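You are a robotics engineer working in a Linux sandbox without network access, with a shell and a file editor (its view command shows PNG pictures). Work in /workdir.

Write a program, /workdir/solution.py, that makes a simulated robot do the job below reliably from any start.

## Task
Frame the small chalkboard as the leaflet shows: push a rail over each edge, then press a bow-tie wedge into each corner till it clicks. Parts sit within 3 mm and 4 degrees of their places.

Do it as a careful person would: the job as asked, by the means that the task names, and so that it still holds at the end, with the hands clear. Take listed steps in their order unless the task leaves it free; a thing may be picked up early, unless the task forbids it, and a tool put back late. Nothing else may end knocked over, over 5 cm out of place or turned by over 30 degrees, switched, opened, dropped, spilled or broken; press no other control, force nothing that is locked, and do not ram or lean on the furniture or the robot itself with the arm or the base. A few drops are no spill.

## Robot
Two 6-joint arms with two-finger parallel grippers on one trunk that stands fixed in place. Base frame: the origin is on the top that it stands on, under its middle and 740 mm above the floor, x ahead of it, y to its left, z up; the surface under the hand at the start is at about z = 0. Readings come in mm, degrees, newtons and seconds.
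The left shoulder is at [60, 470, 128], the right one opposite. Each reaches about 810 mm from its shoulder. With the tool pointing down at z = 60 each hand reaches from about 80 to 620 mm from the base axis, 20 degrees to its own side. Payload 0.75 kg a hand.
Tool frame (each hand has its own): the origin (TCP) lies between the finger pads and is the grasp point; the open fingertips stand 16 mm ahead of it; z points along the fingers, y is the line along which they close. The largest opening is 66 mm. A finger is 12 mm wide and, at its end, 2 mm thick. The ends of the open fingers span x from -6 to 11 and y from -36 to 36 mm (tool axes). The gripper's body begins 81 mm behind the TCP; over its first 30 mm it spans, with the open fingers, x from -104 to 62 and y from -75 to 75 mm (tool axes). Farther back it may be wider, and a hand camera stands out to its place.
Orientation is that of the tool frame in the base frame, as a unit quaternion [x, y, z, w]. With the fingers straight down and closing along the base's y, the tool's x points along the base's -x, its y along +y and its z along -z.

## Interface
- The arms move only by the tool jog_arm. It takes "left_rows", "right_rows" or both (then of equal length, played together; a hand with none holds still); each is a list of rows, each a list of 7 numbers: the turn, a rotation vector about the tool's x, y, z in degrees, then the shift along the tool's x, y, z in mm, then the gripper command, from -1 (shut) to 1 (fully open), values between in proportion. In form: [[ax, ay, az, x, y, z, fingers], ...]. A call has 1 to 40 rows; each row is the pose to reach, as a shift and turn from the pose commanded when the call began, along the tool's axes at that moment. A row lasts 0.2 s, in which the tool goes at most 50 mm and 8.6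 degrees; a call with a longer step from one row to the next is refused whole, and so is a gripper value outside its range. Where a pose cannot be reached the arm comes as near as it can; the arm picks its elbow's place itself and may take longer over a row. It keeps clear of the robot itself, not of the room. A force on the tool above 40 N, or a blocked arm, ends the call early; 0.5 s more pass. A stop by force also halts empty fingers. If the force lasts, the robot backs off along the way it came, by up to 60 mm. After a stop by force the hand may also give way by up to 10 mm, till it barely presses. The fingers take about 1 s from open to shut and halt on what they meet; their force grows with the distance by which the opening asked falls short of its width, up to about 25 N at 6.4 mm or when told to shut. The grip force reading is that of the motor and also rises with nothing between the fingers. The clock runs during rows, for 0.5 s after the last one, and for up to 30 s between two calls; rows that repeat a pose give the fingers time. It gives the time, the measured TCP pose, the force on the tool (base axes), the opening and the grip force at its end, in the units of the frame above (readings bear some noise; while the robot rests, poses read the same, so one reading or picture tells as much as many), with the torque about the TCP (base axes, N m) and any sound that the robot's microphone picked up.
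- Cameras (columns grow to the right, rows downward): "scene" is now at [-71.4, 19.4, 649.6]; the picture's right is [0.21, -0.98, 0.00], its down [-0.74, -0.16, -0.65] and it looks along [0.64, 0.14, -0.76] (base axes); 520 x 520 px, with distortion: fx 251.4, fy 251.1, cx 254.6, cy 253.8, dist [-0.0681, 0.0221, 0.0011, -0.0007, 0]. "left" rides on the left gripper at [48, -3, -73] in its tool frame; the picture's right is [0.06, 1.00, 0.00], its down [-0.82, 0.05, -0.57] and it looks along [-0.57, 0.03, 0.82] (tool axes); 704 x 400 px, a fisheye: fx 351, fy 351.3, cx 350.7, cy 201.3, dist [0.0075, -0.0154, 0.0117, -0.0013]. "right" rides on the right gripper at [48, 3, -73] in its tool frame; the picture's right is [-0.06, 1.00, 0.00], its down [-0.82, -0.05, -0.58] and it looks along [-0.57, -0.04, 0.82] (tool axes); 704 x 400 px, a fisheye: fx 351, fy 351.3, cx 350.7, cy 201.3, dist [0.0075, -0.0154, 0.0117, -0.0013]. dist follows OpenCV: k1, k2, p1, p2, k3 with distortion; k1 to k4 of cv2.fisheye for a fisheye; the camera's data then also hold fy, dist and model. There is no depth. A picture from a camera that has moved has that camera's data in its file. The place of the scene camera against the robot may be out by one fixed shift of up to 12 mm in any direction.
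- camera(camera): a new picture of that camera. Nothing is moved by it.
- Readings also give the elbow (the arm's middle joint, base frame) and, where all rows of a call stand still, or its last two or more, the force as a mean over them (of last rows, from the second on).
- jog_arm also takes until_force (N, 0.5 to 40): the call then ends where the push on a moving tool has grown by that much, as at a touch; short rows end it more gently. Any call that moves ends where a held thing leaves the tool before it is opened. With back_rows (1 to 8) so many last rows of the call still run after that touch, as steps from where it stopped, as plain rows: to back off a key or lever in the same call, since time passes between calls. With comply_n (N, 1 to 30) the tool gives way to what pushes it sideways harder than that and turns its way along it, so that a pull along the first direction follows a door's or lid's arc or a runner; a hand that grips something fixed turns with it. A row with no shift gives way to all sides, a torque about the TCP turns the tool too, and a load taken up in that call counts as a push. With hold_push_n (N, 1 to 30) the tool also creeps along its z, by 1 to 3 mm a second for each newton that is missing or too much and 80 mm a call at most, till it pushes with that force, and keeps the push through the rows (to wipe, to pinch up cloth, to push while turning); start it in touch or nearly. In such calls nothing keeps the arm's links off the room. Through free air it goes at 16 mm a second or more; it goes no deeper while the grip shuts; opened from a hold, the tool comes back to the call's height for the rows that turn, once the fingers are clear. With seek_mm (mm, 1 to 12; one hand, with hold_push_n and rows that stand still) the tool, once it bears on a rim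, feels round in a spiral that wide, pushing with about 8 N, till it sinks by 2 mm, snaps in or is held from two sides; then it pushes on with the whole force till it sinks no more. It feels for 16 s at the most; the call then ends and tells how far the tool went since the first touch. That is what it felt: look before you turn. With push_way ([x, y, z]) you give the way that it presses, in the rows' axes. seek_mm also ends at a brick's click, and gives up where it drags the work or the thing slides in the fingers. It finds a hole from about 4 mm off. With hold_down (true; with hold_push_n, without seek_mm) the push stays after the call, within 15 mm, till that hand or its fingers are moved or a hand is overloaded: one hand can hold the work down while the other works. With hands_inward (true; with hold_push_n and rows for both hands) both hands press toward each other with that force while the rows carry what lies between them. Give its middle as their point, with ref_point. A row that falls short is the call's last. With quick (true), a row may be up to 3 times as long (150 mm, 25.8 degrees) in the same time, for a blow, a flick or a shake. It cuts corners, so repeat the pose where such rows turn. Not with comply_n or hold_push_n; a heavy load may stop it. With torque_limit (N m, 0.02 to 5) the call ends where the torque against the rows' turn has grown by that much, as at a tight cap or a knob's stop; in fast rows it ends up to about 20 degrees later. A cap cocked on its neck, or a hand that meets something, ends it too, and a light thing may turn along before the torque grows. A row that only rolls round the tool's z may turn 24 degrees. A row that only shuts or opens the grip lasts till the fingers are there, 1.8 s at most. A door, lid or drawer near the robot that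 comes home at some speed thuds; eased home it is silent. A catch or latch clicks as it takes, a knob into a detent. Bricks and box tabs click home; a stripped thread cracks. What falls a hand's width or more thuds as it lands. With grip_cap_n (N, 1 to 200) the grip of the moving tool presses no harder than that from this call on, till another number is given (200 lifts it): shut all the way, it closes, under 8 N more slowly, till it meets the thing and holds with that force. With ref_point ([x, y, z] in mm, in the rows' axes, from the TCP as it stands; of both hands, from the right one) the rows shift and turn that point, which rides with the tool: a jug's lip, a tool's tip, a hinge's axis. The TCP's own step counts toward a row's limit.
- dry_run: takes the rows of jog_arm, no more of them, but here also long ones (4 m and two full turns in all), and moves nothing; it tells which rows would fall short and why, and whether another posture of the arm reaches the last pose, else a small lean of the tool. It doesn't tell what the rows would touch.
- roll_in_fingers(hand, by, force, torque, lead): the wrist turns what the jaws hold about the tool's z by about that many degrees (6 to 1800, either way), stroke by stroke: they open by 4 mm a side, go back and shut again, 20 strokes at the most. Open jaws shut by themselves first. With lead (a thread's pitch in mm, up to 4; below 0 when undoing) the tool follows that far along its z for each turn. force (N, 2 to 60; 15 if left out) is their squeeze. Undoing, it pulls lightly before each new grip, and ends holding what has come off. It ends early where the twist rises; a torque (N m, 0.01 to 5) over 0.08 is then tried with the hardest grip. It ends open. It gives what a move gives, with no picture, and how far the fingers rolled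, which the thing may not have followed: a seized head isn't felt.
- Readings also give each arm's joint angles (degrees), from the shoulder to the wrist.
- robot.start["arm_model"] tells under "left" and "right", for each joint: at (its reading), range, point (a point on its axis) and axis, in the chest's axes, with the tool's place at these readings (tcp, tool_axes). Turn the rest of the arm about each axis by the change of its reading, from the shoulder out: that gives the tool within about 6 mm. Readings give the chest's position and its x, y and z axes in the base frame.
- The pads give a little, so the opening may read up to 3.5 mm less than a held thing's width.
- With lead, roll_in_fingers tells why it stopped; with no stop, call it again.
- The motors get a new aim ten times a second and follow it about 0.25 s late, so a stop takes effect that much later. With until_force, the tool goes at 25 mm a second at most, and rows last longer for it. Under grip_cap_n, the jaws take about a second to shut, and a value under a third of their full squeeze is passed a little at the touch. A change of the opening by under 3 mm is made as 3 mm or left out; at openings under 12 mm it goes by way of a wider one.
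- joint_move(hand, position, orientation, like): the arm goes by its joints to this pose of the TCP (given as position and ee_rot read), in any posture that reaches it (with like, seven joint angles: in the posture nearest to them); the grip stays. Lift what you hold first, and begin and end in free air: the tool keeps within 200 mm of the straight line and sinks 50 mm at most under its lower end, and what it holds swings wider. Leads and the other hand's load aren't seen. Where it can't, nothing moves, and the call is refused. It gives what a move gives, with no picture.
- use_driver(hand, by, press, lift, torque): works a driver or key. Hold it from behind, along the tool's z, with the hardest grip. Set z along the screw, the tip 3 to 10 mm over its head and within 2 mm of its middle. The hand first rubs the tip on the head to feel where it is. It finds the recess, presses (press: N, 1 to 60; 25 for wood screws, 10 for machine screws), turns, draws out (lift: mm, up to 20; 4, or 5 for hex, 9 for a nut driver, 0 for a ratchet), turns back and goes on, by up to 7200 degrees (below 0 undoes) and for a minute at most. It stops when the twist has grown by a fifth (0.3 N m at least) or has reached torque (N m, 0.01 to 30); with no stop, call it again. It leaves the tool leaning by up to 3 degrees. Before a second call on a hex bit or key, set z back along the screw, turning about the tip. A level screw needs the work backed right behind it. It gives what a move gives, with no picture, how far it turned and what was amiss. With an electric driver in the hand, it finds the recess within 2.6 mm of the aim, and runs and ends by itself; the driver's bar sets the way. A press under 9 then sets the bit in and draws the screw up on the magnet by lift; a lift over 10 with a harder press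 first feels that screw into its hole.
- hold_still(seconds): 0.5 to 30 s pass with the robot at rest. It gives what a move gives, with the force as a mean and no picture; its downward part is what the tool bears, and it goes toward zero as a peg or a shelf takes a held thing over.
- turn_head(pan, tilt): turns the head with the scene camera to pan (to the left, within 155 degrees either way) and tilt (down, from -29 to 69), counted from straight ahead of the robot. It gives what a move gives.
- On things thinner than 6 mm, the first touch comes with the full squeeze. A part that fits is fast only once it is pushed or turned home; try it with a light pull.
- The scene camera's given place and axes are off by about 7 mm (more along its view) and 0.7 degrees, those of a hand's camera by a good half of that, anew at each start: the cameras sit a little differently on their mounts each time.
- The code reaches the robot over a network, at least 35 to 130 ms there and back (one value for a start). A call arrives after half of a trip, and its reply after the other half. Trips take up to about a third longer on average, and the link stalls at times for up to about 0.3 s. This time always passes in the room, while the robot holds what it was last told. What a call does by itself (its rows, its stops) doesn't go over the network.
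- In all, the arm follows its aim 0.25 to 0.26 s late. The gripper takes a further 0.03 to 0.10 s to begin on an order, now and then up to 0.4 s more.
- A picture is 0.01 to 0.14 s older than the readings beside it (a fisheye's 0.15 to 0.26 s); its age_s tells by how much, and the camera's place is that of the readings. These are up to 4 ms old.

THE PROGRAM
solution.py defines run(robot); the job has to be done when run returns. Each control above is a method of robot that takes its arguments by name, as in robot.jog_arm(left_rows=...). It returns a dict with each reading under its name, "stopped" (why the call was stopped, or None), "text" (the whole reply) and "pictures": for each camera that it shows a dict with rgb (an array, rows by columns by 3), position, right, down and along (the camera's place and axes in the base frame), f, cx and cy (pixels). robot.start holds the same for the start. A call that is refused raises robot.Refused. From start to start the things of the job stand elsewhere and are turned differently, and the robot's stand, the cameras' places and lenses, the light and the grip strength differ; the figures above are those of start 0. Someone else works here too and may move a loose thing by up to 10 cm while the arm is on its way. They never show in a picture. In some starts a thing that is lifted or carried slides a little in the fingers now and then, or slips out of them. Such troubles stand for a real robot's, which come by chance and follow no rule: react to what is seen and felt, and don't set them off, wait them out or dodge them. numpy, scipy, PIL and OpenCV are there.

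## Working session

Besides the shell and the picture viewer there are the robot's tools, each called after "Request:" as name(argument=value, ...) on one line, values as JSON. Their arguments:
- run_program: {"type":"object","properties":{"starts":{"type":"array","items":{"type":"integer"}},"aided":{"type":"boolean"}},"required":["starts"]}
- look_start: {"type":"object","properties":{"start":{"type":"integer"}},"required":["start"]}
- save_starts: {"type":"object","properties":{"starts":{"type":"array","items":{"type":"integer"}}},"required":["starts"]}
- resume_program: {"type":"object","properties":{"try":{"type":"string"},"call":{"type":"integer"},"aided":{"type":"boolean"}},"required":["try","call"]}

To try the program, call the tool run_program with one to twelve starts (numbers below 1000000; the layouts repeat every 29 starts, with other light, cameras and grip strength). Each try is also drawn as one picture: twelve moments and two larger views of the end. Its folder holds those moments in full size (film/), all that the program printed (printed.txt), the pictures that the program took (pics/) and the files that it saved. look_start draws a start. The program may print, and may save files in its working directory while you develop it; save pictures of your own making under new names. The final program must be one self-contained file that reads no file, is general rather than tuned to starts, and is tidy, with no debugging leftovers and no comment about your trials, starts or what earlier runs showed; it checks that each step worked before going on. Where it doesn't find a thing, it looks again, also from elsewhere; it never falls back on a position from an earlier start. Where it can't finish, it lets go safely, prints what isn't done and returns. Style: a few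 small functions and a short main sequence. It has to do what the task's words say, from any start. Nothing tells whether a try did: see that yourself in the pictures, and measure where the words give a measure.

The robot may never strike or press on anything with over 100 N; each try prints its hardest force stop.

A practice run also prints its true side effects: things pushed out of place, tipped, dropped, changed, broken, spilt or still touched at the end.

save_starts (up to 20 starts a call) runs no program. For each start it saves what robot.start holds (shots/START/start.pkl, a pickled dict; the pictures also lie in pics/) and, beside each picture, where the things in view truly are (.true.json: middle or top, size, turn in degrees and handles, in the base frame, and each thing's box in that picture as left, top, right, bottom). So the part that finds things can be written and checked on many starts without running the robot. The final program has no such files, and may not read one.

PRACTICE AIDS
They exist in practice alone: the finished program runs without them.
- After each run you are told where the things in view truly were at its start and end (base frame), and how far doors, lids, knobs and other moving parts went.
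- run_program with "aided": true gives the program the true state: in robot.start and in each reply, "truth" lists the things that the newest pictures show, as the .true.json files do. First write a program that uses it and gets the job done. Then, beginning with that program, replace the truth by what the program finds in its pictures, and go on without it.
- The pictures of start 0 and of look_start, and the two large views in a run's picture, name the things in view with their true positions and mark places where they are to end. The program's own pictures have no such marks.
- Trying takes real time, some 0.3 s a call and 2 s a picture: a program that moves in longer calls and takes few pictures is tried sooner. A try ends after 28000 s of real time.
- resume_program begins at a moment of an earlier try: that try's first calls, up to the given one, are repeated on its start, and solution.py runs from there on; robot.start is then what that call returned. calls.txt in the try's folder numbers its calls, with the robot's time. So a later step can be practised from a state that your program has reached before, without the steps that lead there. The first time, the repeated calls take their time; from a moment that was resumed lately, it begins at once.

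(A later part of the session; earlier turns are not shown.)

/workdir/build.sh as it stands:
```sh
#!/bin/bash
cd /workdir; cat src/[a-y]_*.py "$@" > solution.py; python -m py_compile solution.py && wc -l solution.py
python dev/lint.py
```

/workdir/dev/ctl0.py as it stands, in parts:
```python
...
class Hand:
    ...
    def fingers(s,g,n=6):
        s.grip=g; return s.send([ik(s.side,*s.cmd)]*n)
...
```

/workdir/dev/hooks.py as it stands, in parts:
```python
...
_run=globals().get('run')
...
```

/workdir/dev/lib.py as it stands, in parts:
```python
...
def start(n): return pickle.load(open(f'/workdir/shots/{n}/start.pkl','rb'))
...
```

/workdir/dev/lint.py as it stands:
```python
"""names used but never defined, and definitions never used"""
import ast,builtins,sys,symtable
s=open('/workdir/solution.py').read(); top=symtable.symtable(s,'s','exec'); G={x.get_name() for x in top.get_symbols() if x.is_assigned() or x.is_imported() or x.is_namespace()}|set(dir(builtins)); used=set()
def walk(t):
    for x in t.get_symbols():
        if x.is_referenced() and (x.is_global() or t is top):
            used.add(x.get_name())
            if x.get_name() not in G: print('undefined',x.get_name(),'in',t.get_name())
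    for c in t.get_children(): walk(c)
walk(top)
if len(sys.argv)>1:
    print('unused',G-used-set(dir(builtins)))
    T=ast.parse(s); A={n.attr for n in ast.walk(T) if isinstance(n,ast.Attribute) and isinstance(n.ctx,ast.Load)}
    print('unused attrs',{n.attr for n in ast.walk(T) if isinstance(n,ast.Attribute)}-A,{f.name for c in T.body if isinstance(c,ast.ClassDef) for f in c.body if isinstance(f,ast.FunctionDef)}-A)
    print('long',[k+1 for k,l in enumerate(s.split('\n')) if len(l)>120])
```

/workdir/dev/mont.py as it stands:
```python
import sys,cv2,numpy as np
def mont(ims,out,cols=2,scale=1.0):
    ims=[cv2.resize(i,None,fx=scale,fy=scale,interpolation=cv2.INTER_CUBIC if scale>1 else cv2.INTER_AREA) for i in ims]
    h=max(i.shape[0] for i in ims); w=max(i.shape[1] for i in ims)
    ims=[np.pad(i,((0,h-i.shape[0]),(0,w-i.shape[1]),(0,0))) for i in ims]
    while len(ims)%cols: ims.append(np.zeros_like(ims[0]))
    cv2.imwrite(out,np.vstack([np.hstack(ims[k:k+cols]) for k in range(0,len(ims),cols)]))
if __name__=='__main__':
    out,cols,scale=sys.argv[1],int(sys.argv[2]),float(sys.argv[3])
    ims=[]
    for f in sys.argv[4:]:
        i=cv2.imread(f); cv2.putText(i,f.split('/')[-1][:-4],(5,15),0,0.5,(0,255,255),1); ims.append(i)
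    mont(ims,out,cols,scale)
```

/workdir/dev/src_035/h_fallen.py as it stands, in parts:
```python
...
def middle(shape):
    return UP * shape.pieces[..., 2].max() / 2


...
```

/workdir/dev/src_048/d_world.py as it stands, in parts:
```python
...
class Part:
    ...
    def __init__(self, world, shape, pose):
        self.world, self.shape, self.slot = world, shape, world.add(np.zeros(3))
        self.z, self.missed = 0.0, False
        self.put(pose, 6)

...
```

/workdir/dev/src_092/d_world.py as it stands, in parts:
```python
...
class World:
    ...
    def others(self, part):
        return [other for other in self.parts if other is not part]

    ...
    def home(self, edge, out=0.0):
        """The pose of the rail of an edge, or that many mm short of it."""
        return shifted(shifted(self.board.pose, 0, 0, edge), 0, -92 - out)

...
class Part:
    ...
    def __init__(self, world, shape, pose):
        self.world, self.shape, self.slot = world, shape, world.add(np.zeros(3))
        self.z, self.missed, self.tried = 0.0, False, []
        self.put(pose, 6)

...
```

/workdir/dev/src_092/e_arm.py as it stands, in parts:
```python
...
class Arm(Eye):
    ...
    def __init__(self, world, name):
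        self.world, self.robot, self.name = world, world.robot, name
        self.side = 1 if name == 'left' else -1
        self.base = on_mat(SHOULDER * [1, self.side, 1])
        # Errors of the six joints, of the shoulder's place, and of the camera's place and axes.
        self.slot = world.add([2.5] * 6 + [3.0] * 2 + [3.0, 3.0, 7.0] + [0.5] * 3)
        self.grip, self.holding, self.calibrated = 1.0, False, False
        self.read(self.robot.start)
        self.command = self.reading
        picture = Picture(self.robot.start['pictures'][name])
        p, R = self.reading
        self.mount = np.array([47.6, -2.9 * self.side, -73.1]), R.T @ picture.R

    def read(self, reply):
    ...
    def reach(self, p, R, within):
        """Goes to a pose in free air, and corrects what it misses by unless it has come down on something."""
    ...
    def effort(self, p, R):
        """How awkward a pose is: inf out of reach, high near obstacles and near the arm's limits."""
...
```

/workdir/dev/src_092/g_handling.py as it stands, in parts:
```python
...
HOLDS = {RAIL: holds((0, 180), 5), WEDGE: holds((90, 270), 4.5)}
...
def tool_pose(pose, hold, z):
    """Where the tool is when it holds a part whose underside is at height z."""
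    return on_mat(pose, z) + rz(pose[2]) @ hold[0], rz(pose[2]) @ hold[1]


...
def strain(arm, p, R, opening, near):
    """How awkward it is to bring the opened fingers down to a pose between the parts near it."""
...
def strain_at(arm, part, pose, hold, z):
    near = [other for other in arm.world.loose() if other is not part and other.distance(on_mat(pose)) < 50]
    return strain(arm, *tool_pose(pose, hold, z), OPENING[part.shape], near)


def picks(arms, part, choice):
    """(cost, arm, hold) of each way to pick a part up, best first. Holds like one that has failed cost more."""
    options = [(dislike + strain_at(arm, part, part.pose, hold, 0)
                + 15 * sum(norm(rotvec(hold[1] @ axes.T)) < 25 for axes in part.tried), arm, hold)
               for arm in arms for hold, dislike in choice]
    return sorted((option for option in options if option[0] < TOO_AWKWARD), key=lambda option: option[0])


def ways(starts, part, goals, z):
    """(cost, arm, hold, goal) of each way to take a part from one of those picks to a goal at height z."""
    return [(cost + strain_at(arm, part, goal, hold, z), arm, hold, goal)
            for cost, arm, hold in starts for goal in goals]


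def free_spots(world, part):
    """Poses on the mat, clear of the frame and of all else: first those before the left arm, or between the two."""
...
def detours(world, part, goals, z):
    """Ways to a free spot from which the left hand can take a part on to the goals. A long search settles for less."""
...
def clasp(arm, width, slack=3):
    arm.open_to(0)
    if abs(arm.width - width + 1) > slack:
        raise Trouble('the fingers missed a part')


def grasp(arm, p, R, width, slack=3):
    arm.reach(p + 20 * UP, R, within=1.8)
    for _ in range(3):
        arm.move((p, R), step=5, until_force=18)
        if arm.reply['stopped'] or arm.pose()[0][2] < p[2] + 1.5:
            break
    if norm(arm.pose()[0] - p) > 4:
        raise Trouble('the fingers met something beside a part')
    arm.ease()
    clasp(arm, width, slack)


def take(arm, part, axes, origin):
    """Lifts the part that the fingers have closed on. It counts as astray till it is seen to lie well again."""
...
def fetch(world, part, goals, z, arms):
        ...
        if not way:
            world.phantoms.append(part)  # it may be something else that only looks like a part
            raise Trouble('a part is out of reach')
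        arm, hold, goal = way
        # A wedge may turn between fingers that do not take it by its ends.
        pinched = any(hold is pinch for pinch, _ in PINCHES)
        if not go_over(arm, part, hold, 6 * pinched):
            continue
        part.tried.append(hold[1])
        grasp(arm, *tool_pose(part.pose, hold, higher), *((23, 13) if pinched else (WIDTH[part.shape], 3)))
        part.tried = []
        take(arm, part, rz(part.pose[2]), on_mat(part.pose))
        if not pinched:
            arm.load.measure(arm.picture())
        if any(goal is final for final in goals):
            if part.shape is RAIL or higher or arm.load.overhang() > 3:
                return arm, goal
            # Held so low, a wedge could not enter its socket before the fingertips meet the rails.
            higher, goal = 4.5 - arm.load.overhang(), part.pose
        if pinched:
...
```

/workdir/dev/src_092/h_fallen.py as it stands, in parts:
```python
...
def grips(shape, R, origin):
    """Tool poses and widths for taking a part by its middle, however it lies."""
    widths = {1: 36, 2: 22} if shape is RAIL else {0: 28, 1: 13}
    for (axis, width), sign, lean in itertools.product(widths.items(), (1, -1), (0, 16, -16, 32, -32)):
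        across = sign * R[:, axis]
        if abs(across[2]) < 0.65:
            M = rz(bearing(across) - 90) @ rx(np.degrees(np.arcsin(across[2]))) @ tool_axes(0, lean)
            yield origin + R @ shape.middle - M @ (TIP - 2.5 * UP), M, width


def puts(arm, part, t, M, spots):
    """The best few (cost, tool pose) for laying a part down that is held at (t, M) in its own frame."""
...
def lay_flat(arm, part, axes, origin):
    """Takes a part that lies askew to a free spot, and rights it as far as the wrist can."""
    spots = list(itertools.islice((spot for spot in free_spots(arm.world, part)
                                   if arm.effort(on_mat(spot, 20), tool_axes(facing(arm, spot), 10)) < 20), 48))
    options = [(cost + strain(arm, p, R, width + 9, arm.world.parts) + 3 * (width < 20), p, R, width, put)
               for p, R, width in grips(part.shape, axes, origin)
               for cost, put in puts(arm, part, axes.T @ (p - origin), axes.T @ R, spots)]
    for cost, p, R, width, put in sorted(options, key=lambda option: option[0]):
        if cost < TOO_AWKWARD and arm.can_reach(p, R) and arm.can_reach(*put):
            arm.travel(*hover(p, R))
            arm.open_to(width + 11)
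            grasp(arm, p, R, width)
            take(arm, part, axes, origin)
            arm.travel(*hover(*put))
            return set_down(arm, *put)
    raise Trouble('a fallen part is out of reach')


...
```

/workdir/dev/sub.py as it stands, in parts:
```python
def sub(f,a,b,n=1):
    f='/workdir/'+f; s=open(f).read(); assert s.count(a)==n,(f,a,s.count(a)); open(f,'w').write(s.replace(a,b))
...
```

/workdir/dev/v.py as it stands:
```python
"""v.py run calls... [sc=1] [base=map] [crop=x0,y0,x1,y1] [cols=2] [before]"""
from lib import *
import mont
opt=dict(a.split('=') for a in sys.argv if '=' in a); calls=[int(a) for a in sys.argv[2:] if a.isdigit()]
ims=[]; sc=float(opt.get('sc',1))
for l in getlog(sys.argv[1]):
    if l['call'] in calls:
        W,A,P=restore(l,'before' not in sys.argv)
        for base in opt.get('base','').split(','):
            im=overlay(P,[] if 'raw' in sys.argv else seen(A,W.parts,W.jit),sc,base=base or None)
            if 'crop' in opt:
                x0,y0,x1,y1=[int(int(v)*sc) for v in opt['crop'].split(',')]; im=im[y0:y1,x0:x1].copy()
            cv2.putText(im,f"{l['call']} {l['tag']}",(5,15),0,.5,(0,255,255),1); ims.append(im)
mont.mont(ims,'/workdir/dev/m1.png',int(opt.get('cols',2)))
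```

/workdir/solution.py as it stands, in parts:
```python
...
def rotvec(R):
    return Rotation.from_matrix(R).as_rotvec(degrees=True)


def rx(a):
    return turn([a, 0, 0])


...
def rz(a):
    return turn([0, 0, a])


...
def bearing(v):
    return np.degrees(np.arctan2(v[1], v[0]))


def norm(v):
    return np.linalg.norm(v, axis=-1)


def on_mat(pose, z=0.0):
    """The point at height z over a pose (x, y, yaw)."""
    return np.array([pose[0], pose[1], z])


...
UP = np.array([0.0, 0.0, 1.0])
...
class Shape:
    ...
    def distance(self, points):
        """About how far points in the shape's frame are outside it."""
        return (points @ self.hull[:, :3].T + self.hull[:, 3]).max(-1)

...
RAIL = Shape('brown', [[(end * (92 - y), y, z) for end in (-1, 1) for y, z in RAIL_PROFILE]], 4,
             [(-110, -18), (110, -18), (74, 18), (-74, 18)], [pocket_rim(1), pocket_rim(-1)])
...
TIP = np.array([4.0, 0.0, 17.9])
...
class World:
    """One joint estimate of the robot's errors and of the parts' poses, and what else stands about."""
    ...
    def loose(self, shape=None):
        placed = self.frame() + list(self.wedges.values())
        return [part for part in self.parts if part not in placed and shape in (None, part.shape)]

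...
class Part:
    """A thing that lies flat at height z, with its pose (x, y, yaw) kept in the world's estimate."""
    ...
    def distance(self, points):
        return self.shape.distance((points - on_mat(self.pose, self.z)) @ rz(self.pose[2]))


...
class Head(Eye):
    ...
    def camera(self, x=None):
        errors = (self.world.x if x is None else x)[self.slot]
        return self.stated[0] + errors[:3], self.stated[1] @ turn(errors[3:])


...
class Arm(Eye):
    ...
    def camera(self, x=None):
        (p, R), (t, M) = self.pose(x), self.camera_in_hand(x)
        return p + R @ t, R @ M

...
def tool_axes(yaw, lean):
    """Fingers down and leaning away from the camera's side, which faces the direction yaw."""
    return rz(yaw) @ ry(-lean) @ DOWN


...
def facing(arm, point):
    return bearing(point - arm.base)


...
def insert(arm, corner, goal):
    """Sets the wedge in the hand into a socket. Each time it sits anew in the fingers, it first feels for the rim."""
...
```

```bash
cd /workdir; cat src/f_finding.py; cat src/a_geometry.py
```

```text
# ---------------------------------------------------------------- finding the parts

def tool_axes(yaw, lean):
    """Fingers down and leaning away from the camera's side, which faces the direction yaw."""
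    return rz(yaw) @ ry(-lean) @ DOWN


def view(arm, target, yaw, lean, distance):
    """A picture of a point from some distance, or None if the arm cannot get there."""
    R = tool_axes(yaw, lean)
    p = target - R @ (distance * ry(-22) @ UP + arm.mount[0])
    if arm.effort(p, R) < 10 and arm.can_reach(p, R):
        arm.travel(p, R)
        return arm.picture()


def facing(arm, point):
    return bearing(point - arm.base)


def calibrate(arm):
    """Finds the arm's errors from its fingertips and from several views of the board."""
    world, good = arm.world, 0
    arm.open_to(66)
    if not arm.find_fingers([world.robot.start['pictures'][arm.name], arm.picture().data]):
        raise Trouble(f'the {arm.name} camera does not show the fingers')
    if arm is world.left:
        views = [(0, 0, 270), (-50, 0, 230), (-110, 0, 230), (-160, 0, 240), (-60, 15, 230), (50, -10, 230)]
    else:
        ahead = facing(arm, world.board.pose)
        views = [(ahead + side, lean, distance) for side, lean, distance in [
            (0, 30, 380), (-28, 35, 430), (-28, 25, 330), (0, 10, 300), (28, 25, 330), (28, 35, 430)]]
    for yaw, lean, distance in views:
        picture = view(arm, on_mat(world.board.pose, 10), yaw, lean, distance)
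        if picture:
            _, pose = next(search(picture, BOARD, world.board.pose, 80, cell=3))
            good += arm.measure(picture, 24, offset=(pose - world.board.pose)[:2])
    if good < 2:
        raise Trouble(f'the {arm.name} camera does not find the board')
    arm.calibrated = True


def use(arm):
    """Gets an arm ready for work, with the other one out of its way."""
    (arm.world.right if arm is arm.world.left else arm.world.left).park()
    if not arm.calibrated:
        calibrate(arm)
    return arm


def find_board(world):
    world.right.park()
    world.left.park()
    for pan, tilt in HEAD_VIEWS:
        picture = world.head.picture(pan, tilt)
        score, pose = next(search(picture, BOARD, np.array([330, 150]), 400, cell=3))
        if score > 0.6:
            world.board = Part(world, BOARD, [*pose[:2], wrap(pose[2], 90)])
            world.head.measure(picture, 4)
            world.room = Room(picture, [world.board])
            use(world.left)
            return
    raise Trouble('the board was not found')


def pictures_of_mat(world):
    """Pictures from the head and then, for as long as more are asked for, from the hands."""
    for pan, tilt in HEAD_VIEWS:
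        yield world.head.picture(pan, tilt)
    for arm, x, y in [(world.left, 350, 100), (world.left, 450, 400), (world.left, 250, 350), (world.left, 320, 600),
                      (world.left, 170, 100), (world.right, 250, -180), (world.right, 470, -170)]:
        target = np.array([x, y, 0.0])
        yield view(use(arm), target, facing(arm, target), 0, 300)


def follow_board(world, picture):
    """Notices if the board has been moved; its rails then count as loose."""
    before = world.board.pose
    score, pose = next(search(picture, BOARD, before, 130, cell=3))
    pose[2] = before[2] + wrap(pose[2] - before[2], 90)
    # A rail hides an edge, which makes the board seem to lie farther from it.
    railed = any(part.shape is RAIL and norm((part.pose - before)[:2]) < 115 for part in world.parts)
    if score > 0.55 and misfit(world.board, pose) > (20 if railed else 11):
        for part in [*world.wedges.values(), world.board]:
            part.put(shifted(pose, *relative(part.pose, before)), 6)
        world.rails = {}
        world.head.measure(picture, 4)
        raise Trouble('the board has been moved')


def gather(world, picture, earlier):
    """Adds the missing parts that a picture shows. Where one lay earlier, a weaker match will do."""
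    for shape, least in (RAIL, 0.5), (WEDGE, 0.35):
        matches = search(picture, shape, np.array([330, 170]), 520, world.parts + world.phantoms, cell=3)
        while sum(part.shape is shape for part in world.parts) < 4:
            score, pose = next(matches)
            if score < 0.7 * least:
                break
            same = [part for part in earlier if part.shape is shape and norm((part.pose - pose)[:2]) < 8]
            if same:
                world.parts.append(same[0])
            elif score > least:
                Part(world, shape, pose)


def survey(world):
    """Finds all the loose parts anew. A rail that lies at an edge of the board counts as that edge's."""
    world.right.park()
    world.left.park()
    pictures = filter(None, pictures_of_mat(world))
    overview = next(pictures)
    follow_board(world, overview)
    earlier = world.loose()
    world.parts = [part for part in world.parts if part not in earlier]
    for picture in itertools.chain([overview], pictures):
        gather(world, picture, earlier)
        world.room = Room(overview, world.parts)
        if len(world.parts) == 9:
            break
    else:
        # What is not to be seen on the mat may lie on another part, or right beside it.
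        shape = WEDGE if sum(part.shape is RAIL for part in world.parts) == 4 else RAIL
        world.phantoms, world.stray = [], Part(world, shape, random.choice(world.parts + earlier).pose)
        world.stray.missed = True
        raise Trouble('not all parts were found')
    for edge, rail in itertools.product(EDGES, world.loose(RAIL)):
        if norm(relative(rail.pose, world.home(edge, STANDOFF / 2)) * [0.35, 1, 1.6]) < STANDOFF:
            world.rails.setdefault(edge, rail)


def stud_seen(picture, R, t):
    """Whether the top of a wedge with these axes and this middle bears the brass stud."""
    spot = t + 7 * R[:, 2] + grid_around((0, 0), 4.5, 0.5) @ picture.R.T[:2]
    return (sample(picture.maps['brass'], picture.pixels((spot - picture.p) @ picture.R)) > 0.5).any()


def look(arm, part):
    """Measures a part from close by; tells whether it lies as it was thought to."""
    def upright():
        return arm.measure(picture, 10, part) and (
            part.shape is RAIL or stud_seen(picture, np.eye(3), on_mat(part.pose, part.z) + WEDGE.middle))

    world, picture, before = arm.world, arm.picture(), part.pose
    if not upright():
        spin = 12 if part.shape is RAIL else 90
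        score, pose = next(search(picture, part.shape, before, 24, world.others(part),
                                  (before[2] - spin, before[2] + spin + 1), 1.5))
        for along in relative(before, pose)[0], 0, -10, 10:
            part.put(shifted(pose, along, 0), 3)
            if score > 0 and upright():
                break
        else:
            part.put(before, 3)
            world.rails = {edge: rail for edge, rail in world.rails.items() if rail is not part}
            if part.missed:
                world.stray = part
            part.missed = True
            raise Trouble('a part is not where it was')
    part.missed = False
    if part is world.stray:
        world.stray = None
    return norm((part.pose - before)[:2]) < 8 and abs(wrap(part.pose[2] - before[2])) < 12


"""Frames the chalkboard: four rails over its edges, then a wedge into each corner.

The head camera finds the parts. Each hand camera calibrates its arm on the board and
measures every part again before and after it is touched. The left hand assembles; the
right hand only brings over what the left cannot reach. Units: mm, degrees, newtons.
"""
import contextlib
import copy
import itertools
import random

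import cv2
import numpy as np
from scipy.linalg import block_diag
from scipy.ndimage import (distance_transform_edt, gaussian_filter1d, grey_closing, map_coordinates, maximum_filter,
                           white_tophat)
from scipy.spatial import ConvexHull
from scipy.spatial.transform import Rotation


class Trouble(Exception):
    """A step did not work."""


# ---------------------------------------------------------------- geometry

def turn(vector):
    return cv2.Rodrigues(np.radians(np.asarray(vector, float)))[0]


def rotvec(R):
    return Rotation.from_matrix(R).as_rotvec(degrees=True)


def rx(a):
    return turn([a, 0, 0])


def ry(a):
    return turn([0, a, 0])


def rz(a):
    return turn([0, 0, a])


def wrap(a, period=360):
    return (a + period / 2) % period - period / 2


def bearing(v):
    return np.degrees(np.arctan2(v[1], v[0]))


def norm(v):
    return np.linalg.norm(v, axis=-1)


def on_mat(pose, z=0.0):
    """The point at height z over a pose (x, y, yaw)."""
    return np.array([pose[0], pose[1], z])


def shifted(pose, x, y, yaw=0.0):
    """The pose that lies at (x, y, yaw) as seen from the given one."""
    return pose + rz(pose[2]) @ [x, y, yaw]


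def relative(pose, to):
    x, y, yaw = rz(-to[2]) @ (pose - to)
    return np.array([x, y, wrap(yaw)])


UP = np.array([0.0, 0.0, 1.0])
DOWN = np.diag([-1.0, 1.0, -1.0])
SHOULDER = np.array([60.0, 470.0, 128.0])
UPPER_ARM = np.array([59.55, 0.0, 300.04])
FOREARM, HAND = 300.0, 199.75
FLANGE = ry(-90) @ DOWN


def forward(side, q):
    """Tool position and axes at the joint angles q; side is 1 (left) or -1."""
    base = rz(-side * q[0])
    fore = base @ ry(q[1] + q[2] - 90)
    R = fore @ rx(-side * q[3]) @ ry(q[4]) @ rx(-side * q[5]) @ FLANGE
    wrist = SHOULDER * [1, side, 1] + base @ ry(q[1]) @ UPPER_ARM + FOREARM * fore[:, 0]
    return wrist + HAND * R[:, 2], R


def inverse(side, p, R):
    """Joint angles for a tool pose; beyond its reach the arm is stretched out."""
    d = p - HAND * R[:, 2] - SHOULDER * [1, side, 1]
    upper = norm(UPPER_ARM)
    span = min(norm(d), upper + FOREARM - 1e-6)
    crank = np.arctan2(UPPER_ARM[0], UPPER_ARM[2])
    lift = np.arccos((upper**2 + span**2 - FOREARM**2) / (2 * upper * span))
    bend = np.arccos((upper**2 + FOREARM**2 - span**2) / (2 * upper * FOREARM))
    q2, q3 = np.degrees([np.arctan2(norm(d[:2]), d[2]) - lift - crank, np.pi - bend + crank])
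    M = (rz(bearing(d)) @ ry(q2 + q3 - 90)).T @ R @ FLANGE.T
    return np.array([-side * bearing(d), q2, q3, -side * bearing([-M[2, 0], M[1, 0]]),
                     np.degrees(np.arccos(M[0, 0])), -side * bearing([M[0, 2], M[0, 1]])])
```

```bash
cd /workdir; python - <<'E'
import sys; sys.path.insert(0,'dev')
from sub import *
sub('src/g_handling.py', """    near = [other for other in arm.world.loose() if other is not part and other.distance(on_mat(pose)) < 50]
    return""", """    beside = arm.world.loose() + ([] if z else list(arm.world.rails.values()))
    near = [other for other in beside if other is not part and other.distance(on_mat(pose)) < 50]
    return""")
E
./build.sh; cat > dev/t140.py <<'E'
import sys, pickle, importlib.util, numpy as np
def load(path):
    spec = importlib.util.spec_from_file_location('s', path); m = importlib.util.module_from_spec(spec); spec.loader.exec_module(m); return m
class Rb: start = pickle.load(open('/workdir/shots/1000/start.pkl','rb'))
class Free:
    def clearance(self, pts): return np.full(len(pts), 100.)
for path in '/workdir/dev/final_086.py', '/workdir/solution.py':
    s = load(path); w = s.World(Rb()); w.room = Free()
    w.board = s.Part(w, s.BOARD, [360.81,118.21,-0.55])
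    for e,p in zip((180,270,0,90), ([268.12,119.52,-90.86],[359.31,26.14,-0.69],[457.01,118.38,90.],[361.87,210.28,179.59])):
        w.rails[e] = s.Part(w, s.RAIL, p)
    part = s.Part(w, s.WEDGE, [231.3,13.84,159.78])
    goals = [np.array([271.67,209.2,224.36]), np.array([271.67,209.2,404.36])]
    direct = s.ways(s.picks([w.left], part, s.HOLDS[s.WEDGE]), part, goals, 16)
    det = s.detours(w, part, goals, 16)
    print(path, 'direct', sorted(round(o[0],1) for o in direct)[:4], 'detour', [(round(o[0],1), o[1].name, round(s.bearing(o[2][1][:,1]))) for o in sorted(det, key=lambda o:o[0])[:3]])
E
python dev/t140.py
```

```text
1688 solution.py
/workdir/dev/final_086.py direct [np.float64(0.0), np.float64(0.0), np.float64(2.0), np.float64(2.0)] detour [(np.float64(12.0), 'left', 180), (np.float64(12.0), 'left', 0), (np.float64(12.0), 'right', 0)]
/workdir/solution.py direct [np.float64(32.1), np.float64(32.1), np.float64(32.1), np.float64(32.1)] detour [(np.float64(18.0), 'left', 135), (np.float64(18.0), 'left', -45), (np.float64(18.0), 'right', 135)]
```

```bash
cd /workdir; grep -n "!!\|lay_flat\|grasp \|locate" runs/087_start186/trace.txt | cut -c1-170 | sed -n 1,80p
```

```text
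21: 32        grasp left [319.05   0.34  22.9 ] y4l0s0 36 3
40: 49      grasp left [259.31 125.62  30.4 ] y-89l0s0 36
70: 92        grasp right [430.68 -94.39  24.9 ] y-11l20s0 36 3
90:110      grasp left [362.07  23.99  30.4 ] y-180l0s0 36
114:136        grasp left [142.02 240.41  22.9 ] y-147l0s0 36 3
120:145        !! carry Trouble('a part slipped in the fingers')
121:145      !! lay_rail Trouble('a part slipped in the fingers')
122:145    !! fit_rail Trouble('a part slipped in the fingers')
131:155    locate left R[ 144.34  245.04 -147.37] [ 144.34  245.04 -147.37]
147:175        grasp left [140.52 242.51  22.9 ] y-147l0s0 36 3
153:182        !! carry Trouble('a part slipped out of the fingers')
154:182      !! lay_rail Trouble('a part slipped out of the fingers')
155:182    !! fit_rail Trouble('a part slipped out of the fingers')
159:184    locate left R[218.34 220.42 -91.11] [218.34 220.42 -91.11]
164:195    lay_flat left R[218.22 220.25 -91.09] y80l0s35 [236.16 218.6    9.17]
165:199      grasp left [220.5  217.41  30.78] y-101l0s35 36
168:203        !! grasp Trouble('the fingers missed a part')
169:203      !! lay_flat Trouble('the fingers missed a part')
170:203    !! recover Trouble('the fingers missed a part')
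174:205    locate left R[218.22 220.25 -91.09] [218.22 220.25 -91.09]
179:216    lay_flat left R[218.15 220.11 -91.09] y80l0s90 [250.81 217.    17.92]
180:220      grasp left [238.65 210.94  31.68] y-100l-16s-0 22
184:222        !! grasp Trouble('the fingers met something beside a part')
185:222      !! lay_flat Trouble('the fingers met something beside a part')
186:222    !! recover Trouble('the fingers met something beside a part')
190:224    locate left R[218.15 220.11 -91.09] [218.15 220.11 -91.09]
195:235    lay_flat left R[218.1  220.06 -91.09] y80l0s90 [251.03 216.83  18.14]
196:239      grasp left [238.87 210.77  31.9 ] y-100l-16s-0 22
200:241        !! grasp Trouble('the fingers met something beside a part')
201:241      !! lay_flat Trouble('the fingers met something beside a part')
202:241    !! recover Trouble('the fingers met something beside a part')
206:243    locate left R[218.1  220.06 -91.09] [218.1  220.06 -91.09]
211:254    lay_flat left R[218.07 220.04 -91.08] y80l1s89 [250.9  216.35  18.31]
212:258      grasp left [238.59 210.3   31.96] y-100l-16s0 22
216:260        !! grasp Trouble('the fingers met something beside a part')
217:260      !! lay_flat Trouble('the fingers met something beside a part')
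218:260    !! recover Trouble('the fingers met something beside a part')
222:262    locate left R[218.07 220.04 -91.08] [218.07 220.04 -91.08]
227:273    lay_flat left R[218.04 220.   -91.08] y80l0s90 [250.76 216.97  18.44]
228:277      grasp left [238.53 210.93  32.15] y-100l-16s-0 22
232:279        !! grasp Trouble('the fingers met something beside a part')
233:279      !! lay_flat Trouble('the fingers met something beside a part')
234:279    !! recover Trouble('the fingers met something beside a part')
238:281    locate left R[218.04 220.   -91.08] [218.04 220.   -91.08]
243:292    lay_flat left R[218.   219.97 -91.07] y80l0s90 [250.9  217.05  18.35]
244:296      grasp left [238.65 211.02  32.04] y-100l-16s0 22
248:298        !! grasp Trouble('the fingers met something beside a part')
249:298      !! lay_flat Trouble('the fingers met something beside a part')
250:298    !! recover Trouble('the fingers met something beside a part')
254:300    locate left R[218.   219.97 -91.07] [218.   219.97 -91.07]
259:311    lay_flat left R[217.97 219.97 -91.07] y80l0s89 [250.62 216.04  18.67]
260:315      grasp left [238.04 210.07  32.09] y-100l-16s1 22
265:319        !! grasp Trouble('the fingers met something beside a part')
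266:319      !! lay_flat Trouble('the fingers met something beside a part')
267:319    !! recover Trouble('the fingers met something beside a part')
271:321    locate left R[217.97 219.97 -91.07] [217.97 219.97 -91.07]
276:332    lay_flat left R[217.93 219.94 -91.06] y80l1s89 [250.85 216.25  18.06]
277:336      grasp left [238.53 210.2   31.7 ] y-100l-16s0 22
281:338        !! grasp Trouble('the fingers met something beside a part')
282:338      !! lay_flat Trouble('the fingers met something beside a part')
283:338    !! recover Trouble('the fingers met something beside a part')
287:340    locate left R[217.93 219.94 -91.06] [217.93 219.94 -91.06]
292:351    lay_flat left R[217.91 219.94 -91.06] y80l-0s88 [250.27 216.93  19.67]
293:355      grasp left [237.49 211.02  32.93] y-100l-16s2 22
299:360        !! grasp Trouble('the fingers met something beside a part')
300:360      !! lay_flat Trouble('the fingers met something beside a part')
301:360    !! recover Trouble('the fingers met something beside a part')
305:362    locate left R[217.91 219.94 -91.06] [217.91 219.94 -91.06]
310:373    lay_flat left R[217.87 219.94 -91.06] y80l0s88 [250.68 216.87  18.47]
311:377      grasp left [238.03 210.91  31.83] y-100l-16s2 22
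315:379        !! grasp Trouble('the fingers met something beside a part')
316:379      !! lay_flat Trouble('the fingers met something beside a part')
317:379    !! recover Trouble('the fingers met something beside a part')
```

```bash
cd /workdir; sed -n 179,185p runs/087_start186/trace.txt | cut -c1-200; tail -8 runs/087_start186/trace.txt | cut -c1-200; cat runs/087_start186/printed.txt | tail -3; cd dev; python v.py 87/186 208 211 215 cols=2 raw 2>&1 | tail -2; sed -n 174,179p ../runs/087_start186/trace.txt | cut -c1-200
```

```text
216    lay_flat left R[218.15 220.11 -91.09] y80l0s90 [250.81 217.    17.92]
220      grasp left [238.65 210.94  31.68] y-100l-16s-0 22
221        . move True z 51.7 miss [ 0.27 -1.08  0.35] [-0.23 -0.2  -0.41] F [-0.7  1.3 -1.4]
222          # stopped in row 6 (left hand): the force on the tool changed by as much as was asked; the commanded pose now lies on the row's line, as far along as the tool got []
222        . move False z 31.7 miss [-0.21 -0.75  6.95] [-0.48 -0.37  0.3 ] F [-2.   0.7  5.5]
222        !! grasp Trouble('the fingers met something beside a part')
222      !! lay_flat Trouble('the fingers met something beside a part')
378        . move True z 51.8 miss [-1.06 -0.82  0.24] [-0.07 -0.12 -0.3 ] F [ 0.  -0.4 -1.7]
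379          # stopped in row 6 (left hand): the force on the tool changed by as much as was asked; the commanded pose now lies on the row's line, as far along as the tool got []
379        . move False z 31.8 miss [ 0.17 -1.6   6.03] [-0.5  -0.44  0.39] F [-1.9  1.5  6.2]
379        !! grasp Trouble('the fingers met something beside a part')
379      !! lay_flat Trouble('the fingers met something beside a part')
379    !! recover Trouble('the fingers met something beside a part')
379  let_go right
379  let_go left
Gave up: the fingers met something beside a part. Not done: push on rail 3, push on rail 4, press in wedge 1, press in wedge 2, press in wedge 3, press in wedge 4
cpu 77.935182824 calls 381 pics 69
    h=max(i.shape[0] for i in ims); w=max(i.shape[1] for i in ims)
ValueError: max() iterable argument is empty
205    locate left R[218.22 220.25 -91.09] [218.22 220.25 -91.09]
209      measure True [0.83 0.61 0.96]  B[364.22 132.62  -0.15] jit 0.04 0.03
212      measure True [0.85 1.08 0.  ]  B[364.36 132.85  -0.03] jit 0.17 0.05
216      measure True [0.88 0.75 0.  ]  B[364.4  132.68   0.03] jit 0.06 0.04
216     -> ([[-0.17, 0.0, -0.98], [-0.98, -0.01, 0.17], [-0.0, 1.0, 0.01]], array([250.81, 217.  ,  17.92])) 4.6s
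216    lay_flat left R[218.15 220.11 -91.09] y80l0s90 [250.81 217.    17.92]
```

```bash
cd /workdir/dev; python v.py 87/186 209 212 216 cols=2 raw 2>&1 | tail -2
```

```text
(no output)
```

View /workdir/dev/m1.png

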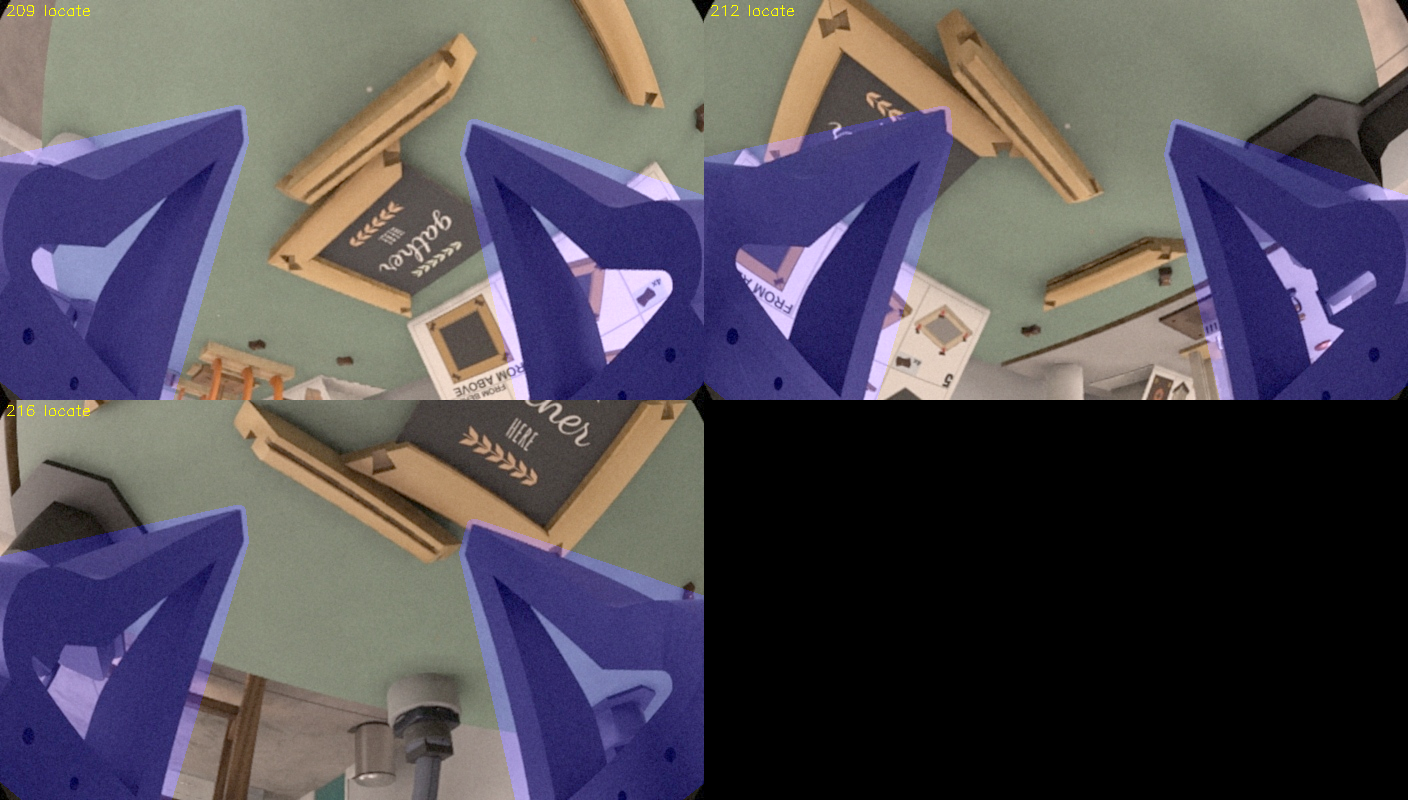

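```bash
cd /workdir; python - <<'E'
import sys; sys.path.insert(0,'dev')
from sub import *
sub('src/g_handling.py', '''def picks(arms, part, choice):
    """(cost, arm, hold) of each way to pick a part up, best first. Holds like one that has failed cost more."""
    options = [(dislike + strain_at(arm, part, part.pose, hold, 0)
                + 15 * sum(norm(rotvec(hold[1] @ axes.T)) < 25 for axes in part.tried), arm, hold)
               for arm in arms for hold, dislike in choice]
''', '''def distrust(arm, p, R):
    """The extra cost of a grasp that is like one that has failed."""
    return 15 * sum(norm(p + R @ TIP - tip) < 7 and norm(rotvec(R @ axes.T)) < 25 for tip, axes in arm.failed)


def picks(arms, part, choice):
    """(cost, arm, hold) of each way to pick a part up, best first."""
    options = [(dislike + strain_at(arm, part, part.pose, hold, 0) + distrust(arm, *tool_pose(part.pose, hold, 0)),
                arm, hold) for arm in arms for hold, dislike in choice]
''')
sub('src/g_handling.py', '''    arm.reach(p + 20 * UP, R, within=1.8)
''', '''    """Comes down on a part and closes the fingers. The grasp counts as failed till they hold it."""
    arm.failed.append((p + R @ TIP, R))
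    arm.reach(p + 20 * UP, R, within=1.8)
''')
sub('src/g_handling.py', '''    clasp(arm, width, slack)

''', '''    clasp(arm, width, slack)
    arm.failed.pop()

''')
sub('src/g_handling.py', '''        part.tried.append(hold[1])
''', '')
sub('src/g_handling.py', '''        part.tried = []
''', '')
sub('src/d_world.py', "self.z, self.missed, self.tried = 0.0, False, []", "self.z, self.missed = 0.0, False")
sub('src/e_arm.py', "self.grip, self.holding, self.calibrated = 1.0, False, False", "self.grip, self.holding, self.calibrated, self.failed = 1.0, False, False, []")
sub('src/h_fallen.py', '''    """Tool poses and widths for taking a part by its middle, however it lies."""
    widths = {1: 36, 2: 22} if shape is RAIL else {0: 28, 1: 13}
    for (axis, width), sign, lean in itertools.product(widths.items(), (1, -1), (0, 16, -16, 32, -32)):
        across = sign * R[:, axis]
        if abs(across[2]) < 0.65:
            M = rz(bearing(across) - 90) @ rx(np.degrees(np.arcsin(across[2]))) @ tool_axes(0, lean)
            yield origin + R @ shape.middle - M @ (TIP - 2.5 * UP), M, width
''', '''    """Tool poses, widths and dislikes for taking a part however it lies, best by its middle."""
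    widths, offsets = {0: 28, 1: 13}, [0 * UP]
    if shape is RAIL:
        widths, on_edge = {1: 36, 2: 22}, abs(R[2, 1]) > 0.9
        offsets += [35 * R[:, 0], -35 * R[:, 0]] + [9 * UP] * on_edge
    for axis, sign, lean, offset in itertools.product(widths, (1, -1), (0, 16, -16, 32, -32), offsets):
        across = sign * R[:, axis]
        if abs(across[2]) < 0.65:
            M = rz(bearing(across) - 90) @ rx(np.degrees(np.arcsin(across[2]))) @ tool_axes(0, lean)
            p = origin + R @ shape.middle + offset - M @ (TIP - 2.5 * UP)
            yield p, M, widths[axis], 3 * (widths[axis] < 20) + np.sqrt(2 * norm(offset))
''')
sub('src/h_fallen.py', '''    options = [(cost + strain(arm, p, R, width + 9, arm.world.parts) + 3 * (width < 20), p, R, width, put)
               for p, R, width in grips(part.shape, axes, origin)
''', '''    options = [(cost + dislike + strain(arm, p, R, width + 9, arm.world.parts) + distrust(arm, p, R), p, R, width, put)
               for p, R, width, dislike in grips(part.shape, axes, origin)
''')
E
sed -i 's/\[9 \* UP\] \* on_edge/[9 * UP] * int(on_edge)/' src/h_fallen.py
./build.sh; python dev/lint.py 1; grep -n "tried" dev/hooks.py src/*; cat > dev/t141.py <<'E'
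import sys, pickle, importlib.util, numpy as np, itertools, time
exec(open('/workdir/dev/t140.py').read().split("for path in")[0])
s = load('/workdir/solution.py'); w = s.World(Rb()); w.room = Free()
w.board = s.Part(w, s.BOARD, [364.3,132.7,0])
for e in 180, 270: w.rails[e] = None
w.rails = {e: s.Part(w, s.RAIL, w.home(e)) for e in (270, 0)}
print({e: r.pose for e, r in w.rails.items()})
part = s.Part(w, s.RAIL, [218,220,-91]); w.parts = w.others(part)
axes = np.array([[-0.17, 0.0, -0.98], [-0.98, -0.01, 0.17], [-0.0, 1.0, 0.01]]); u,_,v = np.linalg.svd(axes); axes = u@v
origin = np.array([250.81, 217., 17.92]); arm = w.left
t=time.time()
spots = list(itertools.islice((spot for spot in s.free_spots(w, part) if arm.effort(s.on_mat(spot, 20), s.tool_axes(s.facing(arm, spot), 10)) < 20), 48))
opts = [(cost + dislike + s.strain(arm, p, R, width + 9, w.parts), dislike, p + R @ s.TIP, s.bearing(R[:,1]), R[2,0]) for p, R, width, dislike in s.grips(part.shape, axes, origin) for cost, put in s.puts(arm, part, axes.T @ (p - origin), axes.T @ R, spots)[:1]]
print(time.time()-t)
for o in sorted(opts, key=lambda o:o[0])[:8]: print(round(o[0],1), round(o[1],1), o[2].round(1), round(o[3]), round(o[4],2))
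print(min(o[0] for o in opts if o[1]==0))
E
python dev/t141.py
```

```text
1697 solution.py
unused {'RAIL_PROFILE', 'run'}
unused attrs set() {'__init__'}
long []
dev/hooks.py:143:    for p in W.parts: p.__dict__.setdefault('missed',False); p.__dict__.setdefault('tried',[])
{270: array([272.3, 132.7, 270. ]), 0: array([364.3,  40.7,   0. ])}
0.24794507026672363
35.0 4.2 [240.  218.9  24.5] 170 0.0
35.0 4.2 [240.  218.9  24.5] -10 0.0
39.1 8.4 [245.9 253.4  15.7] 170 0.0
39.1 8.4 [246.1 254.   15.8] 170 -0.28
39.1 8.4 [245.8 252.7  15.8] 170 0.28
39.1 8.4 [245.9 253.4  15.7] -10 0.0
39.1 8.4 [245.8 252.7  15.8] -10 -0.28
39.1 8.4 [246.1 254.   15.8] -10 0.28
56.51685095290816
```

```bash
cd /workdir; sed -n 105,185p dev/hooks.py | cut -c1-220; ls runs/087_start186 | head -20; sed -n 200,206p runs/087_start186/calls.txt | cut -c1-150
```

```text
def extra(r): return [l for l in r['text'].split('\n') if l and not l.startswith(('left_','right_','chest','head','time_s','left joints','right joints','stops so'))]
class Spy:
    def __init__(s,r): s._r=r; s.start=r.start; s.Refused=r.Refused
    def __getattr__(s,n):
        def g(*a,**k):
            NCALL[0]+=1; r=getattr(s._r,n)(*a,**k)
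            if n in('jog_arm','hold_still','joint_move'):
                e=[l[:60] for l in extra(r) if not l.startswith(('stopped','mean','the force'))]
                if e or r['stopped']: note('  #',(r['stopped'] or '')[:330],e)
            return r
        return g
def truth(robot,names=('rail','board','wedge')):
    r=robot.camera(camera='scene')
    note('truth',[(t['name'][-4:],*map(int,t['centre']),int(t['yaw']),t['tilt']) for t in r.get('truth',[]) if t['name'].endswith(names)])
def snapshot(world,name):
    W=world; keep=W.robot; objs=[W,W.left,W.right]
    for o in objs: o.robot=None
    for A in objs[1:]: A.reply={k:v for k,v in A.reply.items() if k not in('pictures','truth','arm_model')}
    def enc(o):
        if isinstance(o,Shape): return ('shape',{BOARD:'BOARD',RAIL:'RAIL',WEDGE:'WEDGE'}[o])
        if isinstance(o,type) and o.__name__ in('World','Arm','Head','Part','Room','Load'): return ('shape',o.__name__)
    class P(pickle.Pickler):
        def persistent_id(s,o): return enc(o)
    import io,zlib
    free=W.room.free; W.room.free=np.int8(np.clip(free,-100,100).round()); grid=W.room.grid; W.room.grid=grid[:1,:1]
    b=io.BytesIO(); P(b,2).dump((W,NCALL[0])); open(name+'.snap','wb').write(zlib.compress(b.getvalue())); W.room.free=free; W.room.grid=grid
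    for o in objs: o.robot=keep
    note('SNAP',name)
def unsnap(robot):
    import io,zlib,base64
    class U(pickle.Unpickler):
        def persistent_load(s,k): return globals()[k[1]]
    W,NCALL[0]=U(io.BytesIO(zlib.decompress(base64.b64decode(SNAP)))).load(); W.room.free=np.float32(W.room.free)
    for o in (W,W.left,W.right): o.robot=robot
    if not W.right.calibrated: robot.start['pictures']=robot._r.camera(camera='right')['pictures']
    for k,v in dict(stray=None,clicks=0,phantoms=[]).items(): W.__dict__.setdefault(k,v)
    W.rim_depths={}
    for A in (W.left,W.right): A.__dict__.setdefault('holding',False); A.base=on_mat(SHOULDER*[1,A.side,1])
    for p in W.parts: p.__dict__.setdefault('missed',False); p.__dict__.setdefault('tried',[])
    if W.step[0]=='g': W.step=('fit_wedge' if len(W.rails)==4 else 'fit_rail',W.step[1])
    return W
_attempt=attempt
def attempt(world,step,*a):
    if step is not find_board: world.step=(step.__name__,*a); snapshot(world,str(NCALL[0]))
    return _attempt(world,step,*a)
def go_on(robot):
    world=unsnap(robot); steps=[(f,e) for f in('fit_rail','fit_wedge') for e in EDGES]
    for f,e in steps[steps.index(world.step):]: attempt(world,globals()[f],e)
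    world.left.park(); print('The chalkboard is framed.')
_run=globals().get('run')
def run(robot):
    try: (globals().get('main') or _run)(Spy(robot))
    finally: pickle.dump(LOG,open('log.pkl','wb')); pickle.dump(MOV,open('mov.pkl','wb')); pickle.dump(SND,open('snd.pkl','wb')); print('cpu',time.process_time(),'calls',NCALL[0],'pics',len(LOG))
128.snap
24.snap
67.snap
calls.txt
film
film.png
log.pkl
mov.pkl
pics
printed.txt
snd.pkl
solution.py
trace.txt
200 411.2 s jog_arm
201 413.6 s jog_arm
202 414.8 s jog_arm
203 416.5 s jog_arm
204 417.9 s jog_arm
205 424.1 s jog_arm
206 426.1 s jog_arm
```

```bash
cd /workdir; ./build.sh dev/hooks.py >/dev/null; wc -l solution.py
```

```text
1854 solution.py
```

Request:
resume_program(try="087_start186", call=205)

```text
start 186: the program crashed; ended at 424 s after 0 calls; force stops 0; side effects: none; picture: runs/093_start186/film.png
truly, at the start (base frame, mm): grooved frame rail middle [331.0, 423.0, 11.0], turned 174.0 degrees; grooved frame rail middle [309.0, -3.0, 11.0], turned 3.0 degrees; grooved frame rail middle [428.0, -98.0, 11.0], turned -11.0 degrees; grooved frame rail middle [142.0, 240.0, 11.0], turned -148.0 degrees; bow-tie wedge middle [279.0, 495.0, 7.0], turned 14.0 degrees; bow-tie wedge middle [525.0, 480.0, 7.0], turned 123.0 degrees; bow-tie wedge middle [508.0, -205.0, 7.0], turned 7.0 degrees; bow-tie wedge middle [343.0, -247.0, 7.0], turned -158.0 degrees; small lettered chalkboard middle [360.0, 125.0, 8.0], turned -90.0 degrees; pumpkin rib middle [365.0, -349.0, 67.0], turned 90.0 degrees; pumpkin rib middle [300.0, -349.0, 67.0], turned 90.0 degrees; frame leaflet middle [609.0, 181.0, 133.0], turned -94.0 degrees; pumpkin rib middle [430.0, -349.0, 67.0], turned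 90.0 degrees
truly, at the end (base frame, mm): grooved frame rail middle [331.0, 423.0, 11.0], turned 174.0 degrees; grooved frame rail middle [268.0, 128.0, 11.0], turned -92.0 degrees; grooved frame rail middle [359.0, 37.0, 11.0], turned 0.0 degrees; grooved frame rail middle [237.0, 216.0, 18.0], turned -101.0 degrees; bow-tie wedge middle [279.0, 495.0, 7.0], turned 14.0 degrees; bow-tie wedge middle [525.0, 480.0, 7.0], turned 123.0 degrees; bow-tie wedge middle [508.0, -205.0, 7.0], turned 7.0 degrees; bow-tie wedge middle [343.0, -247.0, 7.0], turned -158.0 degrees; pumpkin rib middle [300.0, -349.0, 67.0], turned 90.0 degrees; pumpkin rib middle [365.0, -349.0, 67.0], turned 90.0 degrees; pumpkin rib middle [430.0, -349.0, 67.0], turned 90.0 degrees; slotted oak stand middle [365.0, -535.0, 64.0], turned -90.0 degrees; lantern roof middle [285.0, 672.0, 34.0], turned -88.0 degrees; carrying ring middle [150.0, 730.0, 24.0], turned -60.0 degrees; grooved corner post middle [310.0, 800.0, 70.0], turned 0.0 degrees; grooved corner post middle [380.0, 800.0, 70.0], turned 90.0 degrees
cpu 0.44990421 calls 0 pics 0
Traceback (most recent call last):
  File "solution.py", line 1853, in run
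    try: (globals().get('main') or _run)(Spy(robot))
         ~~~~~~~~~~~~~~~~~~~~~~~~~~~~~~~^^^^^^^^^^^^
  File "solution.py", line 1686, in run
    world = World(robot)
  File "solution.py", line 396, in __init__
    self.left, self.right, self.head = Arm(self, 'left'), Arm(self, 'right'), Head(self)
                                       ~~~^^^^^^^^^^^^^^
  File "solution.py", line 603, in __init__
    picture = Picture(self.robot.start['pictures'][name])
                      ~~~~~~~~~~~~~~~~~~~~~~~~~~~~^^^^^^
KeyError: 'left'
```

```bash
cd /workdir; cat > dev/res.py <<'E'
def main(robot):
    r = robot.jog_arm(left_rows=[[0,0,0,0,0,0,1]]*5, right_rows=[[0,0,0,0,0,0,1]]*5)
    r = dict(r); r['pictures'] = {n: robot.camera(camera=n)['pictures'][n] for n in ('left', 'right')}
    robot.start = r
    _run(robot)
E
./build.sh dev/hooks.py dev/res.py >/dev/null; tail -12 solution.py | cut -c1-120
```

```text
    world=unsnap(robot); steps=[(f,e) for f in('fit_rail','fit_wedge') for e in EDGES]
    for f,e in steps[steps.index(world.step):]: attempt(world,globals()[f],e)
    world.left.park(); print('The chalkboard is framed.')
_run=globals().get('run')
def run(robot):
    try: (globals().get('main') or _run)(Spy(robot))
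    finally: pickle.dump(LOG,open('log.pkl','wb')); pickle.dump(MOV,open('mov.pkl','wb')); pickle.dump(SND,open('snd.pkl
def main(robot):
    r = robot.jog_arm(left_rows=[[0,0,0,0,0,0,1]]*5, right_rows=[[0,0,0,0,0,0,1]]*5)
    r = dict(r); r['pictures'] = {n: robot.camera(camera=n)['pictures'][n] for n in ('left', 'right')}
    robot.start = r
    _run(robot)
```

Request:
resume_program(try="087_start186", call=205)

```text
start 186: the program ran to its end; ended at 2469 s after 881 calls; force stops 0; side effects: none; picture: runs/094_start186/film.png
truly, at the start (base frame, mm): grooved frame rail middle [331.0, 423.0, 11.0], turned 174.0 degrees; grooved frame rail middle [309.0, -3.0, 11.0], turned 3.0 degrees; grooved frame rail middle [428.0, -98.0, 11.0], turned -11.0 degrees; grooved frame rail middle [142.0, 240.0, 11.0], turned -148.0 degrees; bow-tie wedge middle [279.0, 495.0, 7.0], turned 14.0 degrees; bow-tie wedge middle [525.0, 480.0, 7.0], turned 123.0 degrees; bow-tie wedge middle [508.0, -205.0, 7.0], turned 7.0 degrees; bow-tie wedge middle [343.0, -247.0, 7.0], turned -158.0 degrees; small lettered chalkboard middle [360.0, 125.0, 8.0], turned -90.0 degrees; pumpkin rib middle [365.0, -349.0, 67.0], turned 90.0 degrees; pumpkin rib middle [300.0, -349.0, 67.0], turned 90.0 degrees; frame leaflet middle [609.0, 181.0, 133.0], turned -94.0 degrees; pumpkin rib middle [430.0, -349.0, 67.0], turned 90.0 degrees
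truly, at the end (base frame, mm): grooved frame rail middle [331.0, 423.0, 11.0], turned 174.0 degrees; grooved frame rail middle [268.0, 128.0, 11.0], turned -92.0 degrees; grooved frame rail middle [359.0, 37.0, 11.0], turned 0.0 degrees; grooved frame rail middle [128.0, -101.0, 18.0], turned 0.0 degrees; bow-tie wedge middle [279.0, 495.0, 7.0], turned 14.0 degrees; bow-tie wedge middle [525.0, 480.0, 7.0], turned 123.0 degrees; bow-tie wedge middle [508.0, -205.0, 7.0], turned 7.0 degrees; bow-tie wedge middle [343.0, -247.0, 7.0], turned -158.0 degrees; pumpkin rib middle [300.0, -349.0, 67.0], turned 90.0 degrees; pumpkin rib middle [365.0, -349.0, 67.0], turned 90.0 degrees; pumpkin rib middle [430.0, -349.0, 67.0], turned 90.0 degrees; slotted oak stand middle [365.0, -535.0, 64.0], turned -90.0 degrees; lantern roof middle [285.0, 672.0, 34.0], turned -88.0 degrees; carrying ring middle [150.0, 730.0, 24.0], turned -60.0 degrees; grooved corner post middle [310.0, 800.0, 70.0], turned 0.0 degrees; grooved corner post middle [380.0, 800.0, 70.0], turned 90.0 degrees
Gave up: a part slipped out of the fingers. Not done: push on rail 1, push on rail 2, push on rail 3, push on rail 4, press in wedge 1, press in wedge 2, press in wedge 3, press in wedge 4
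cpu 181.00519483 calls 881 pics 114
```

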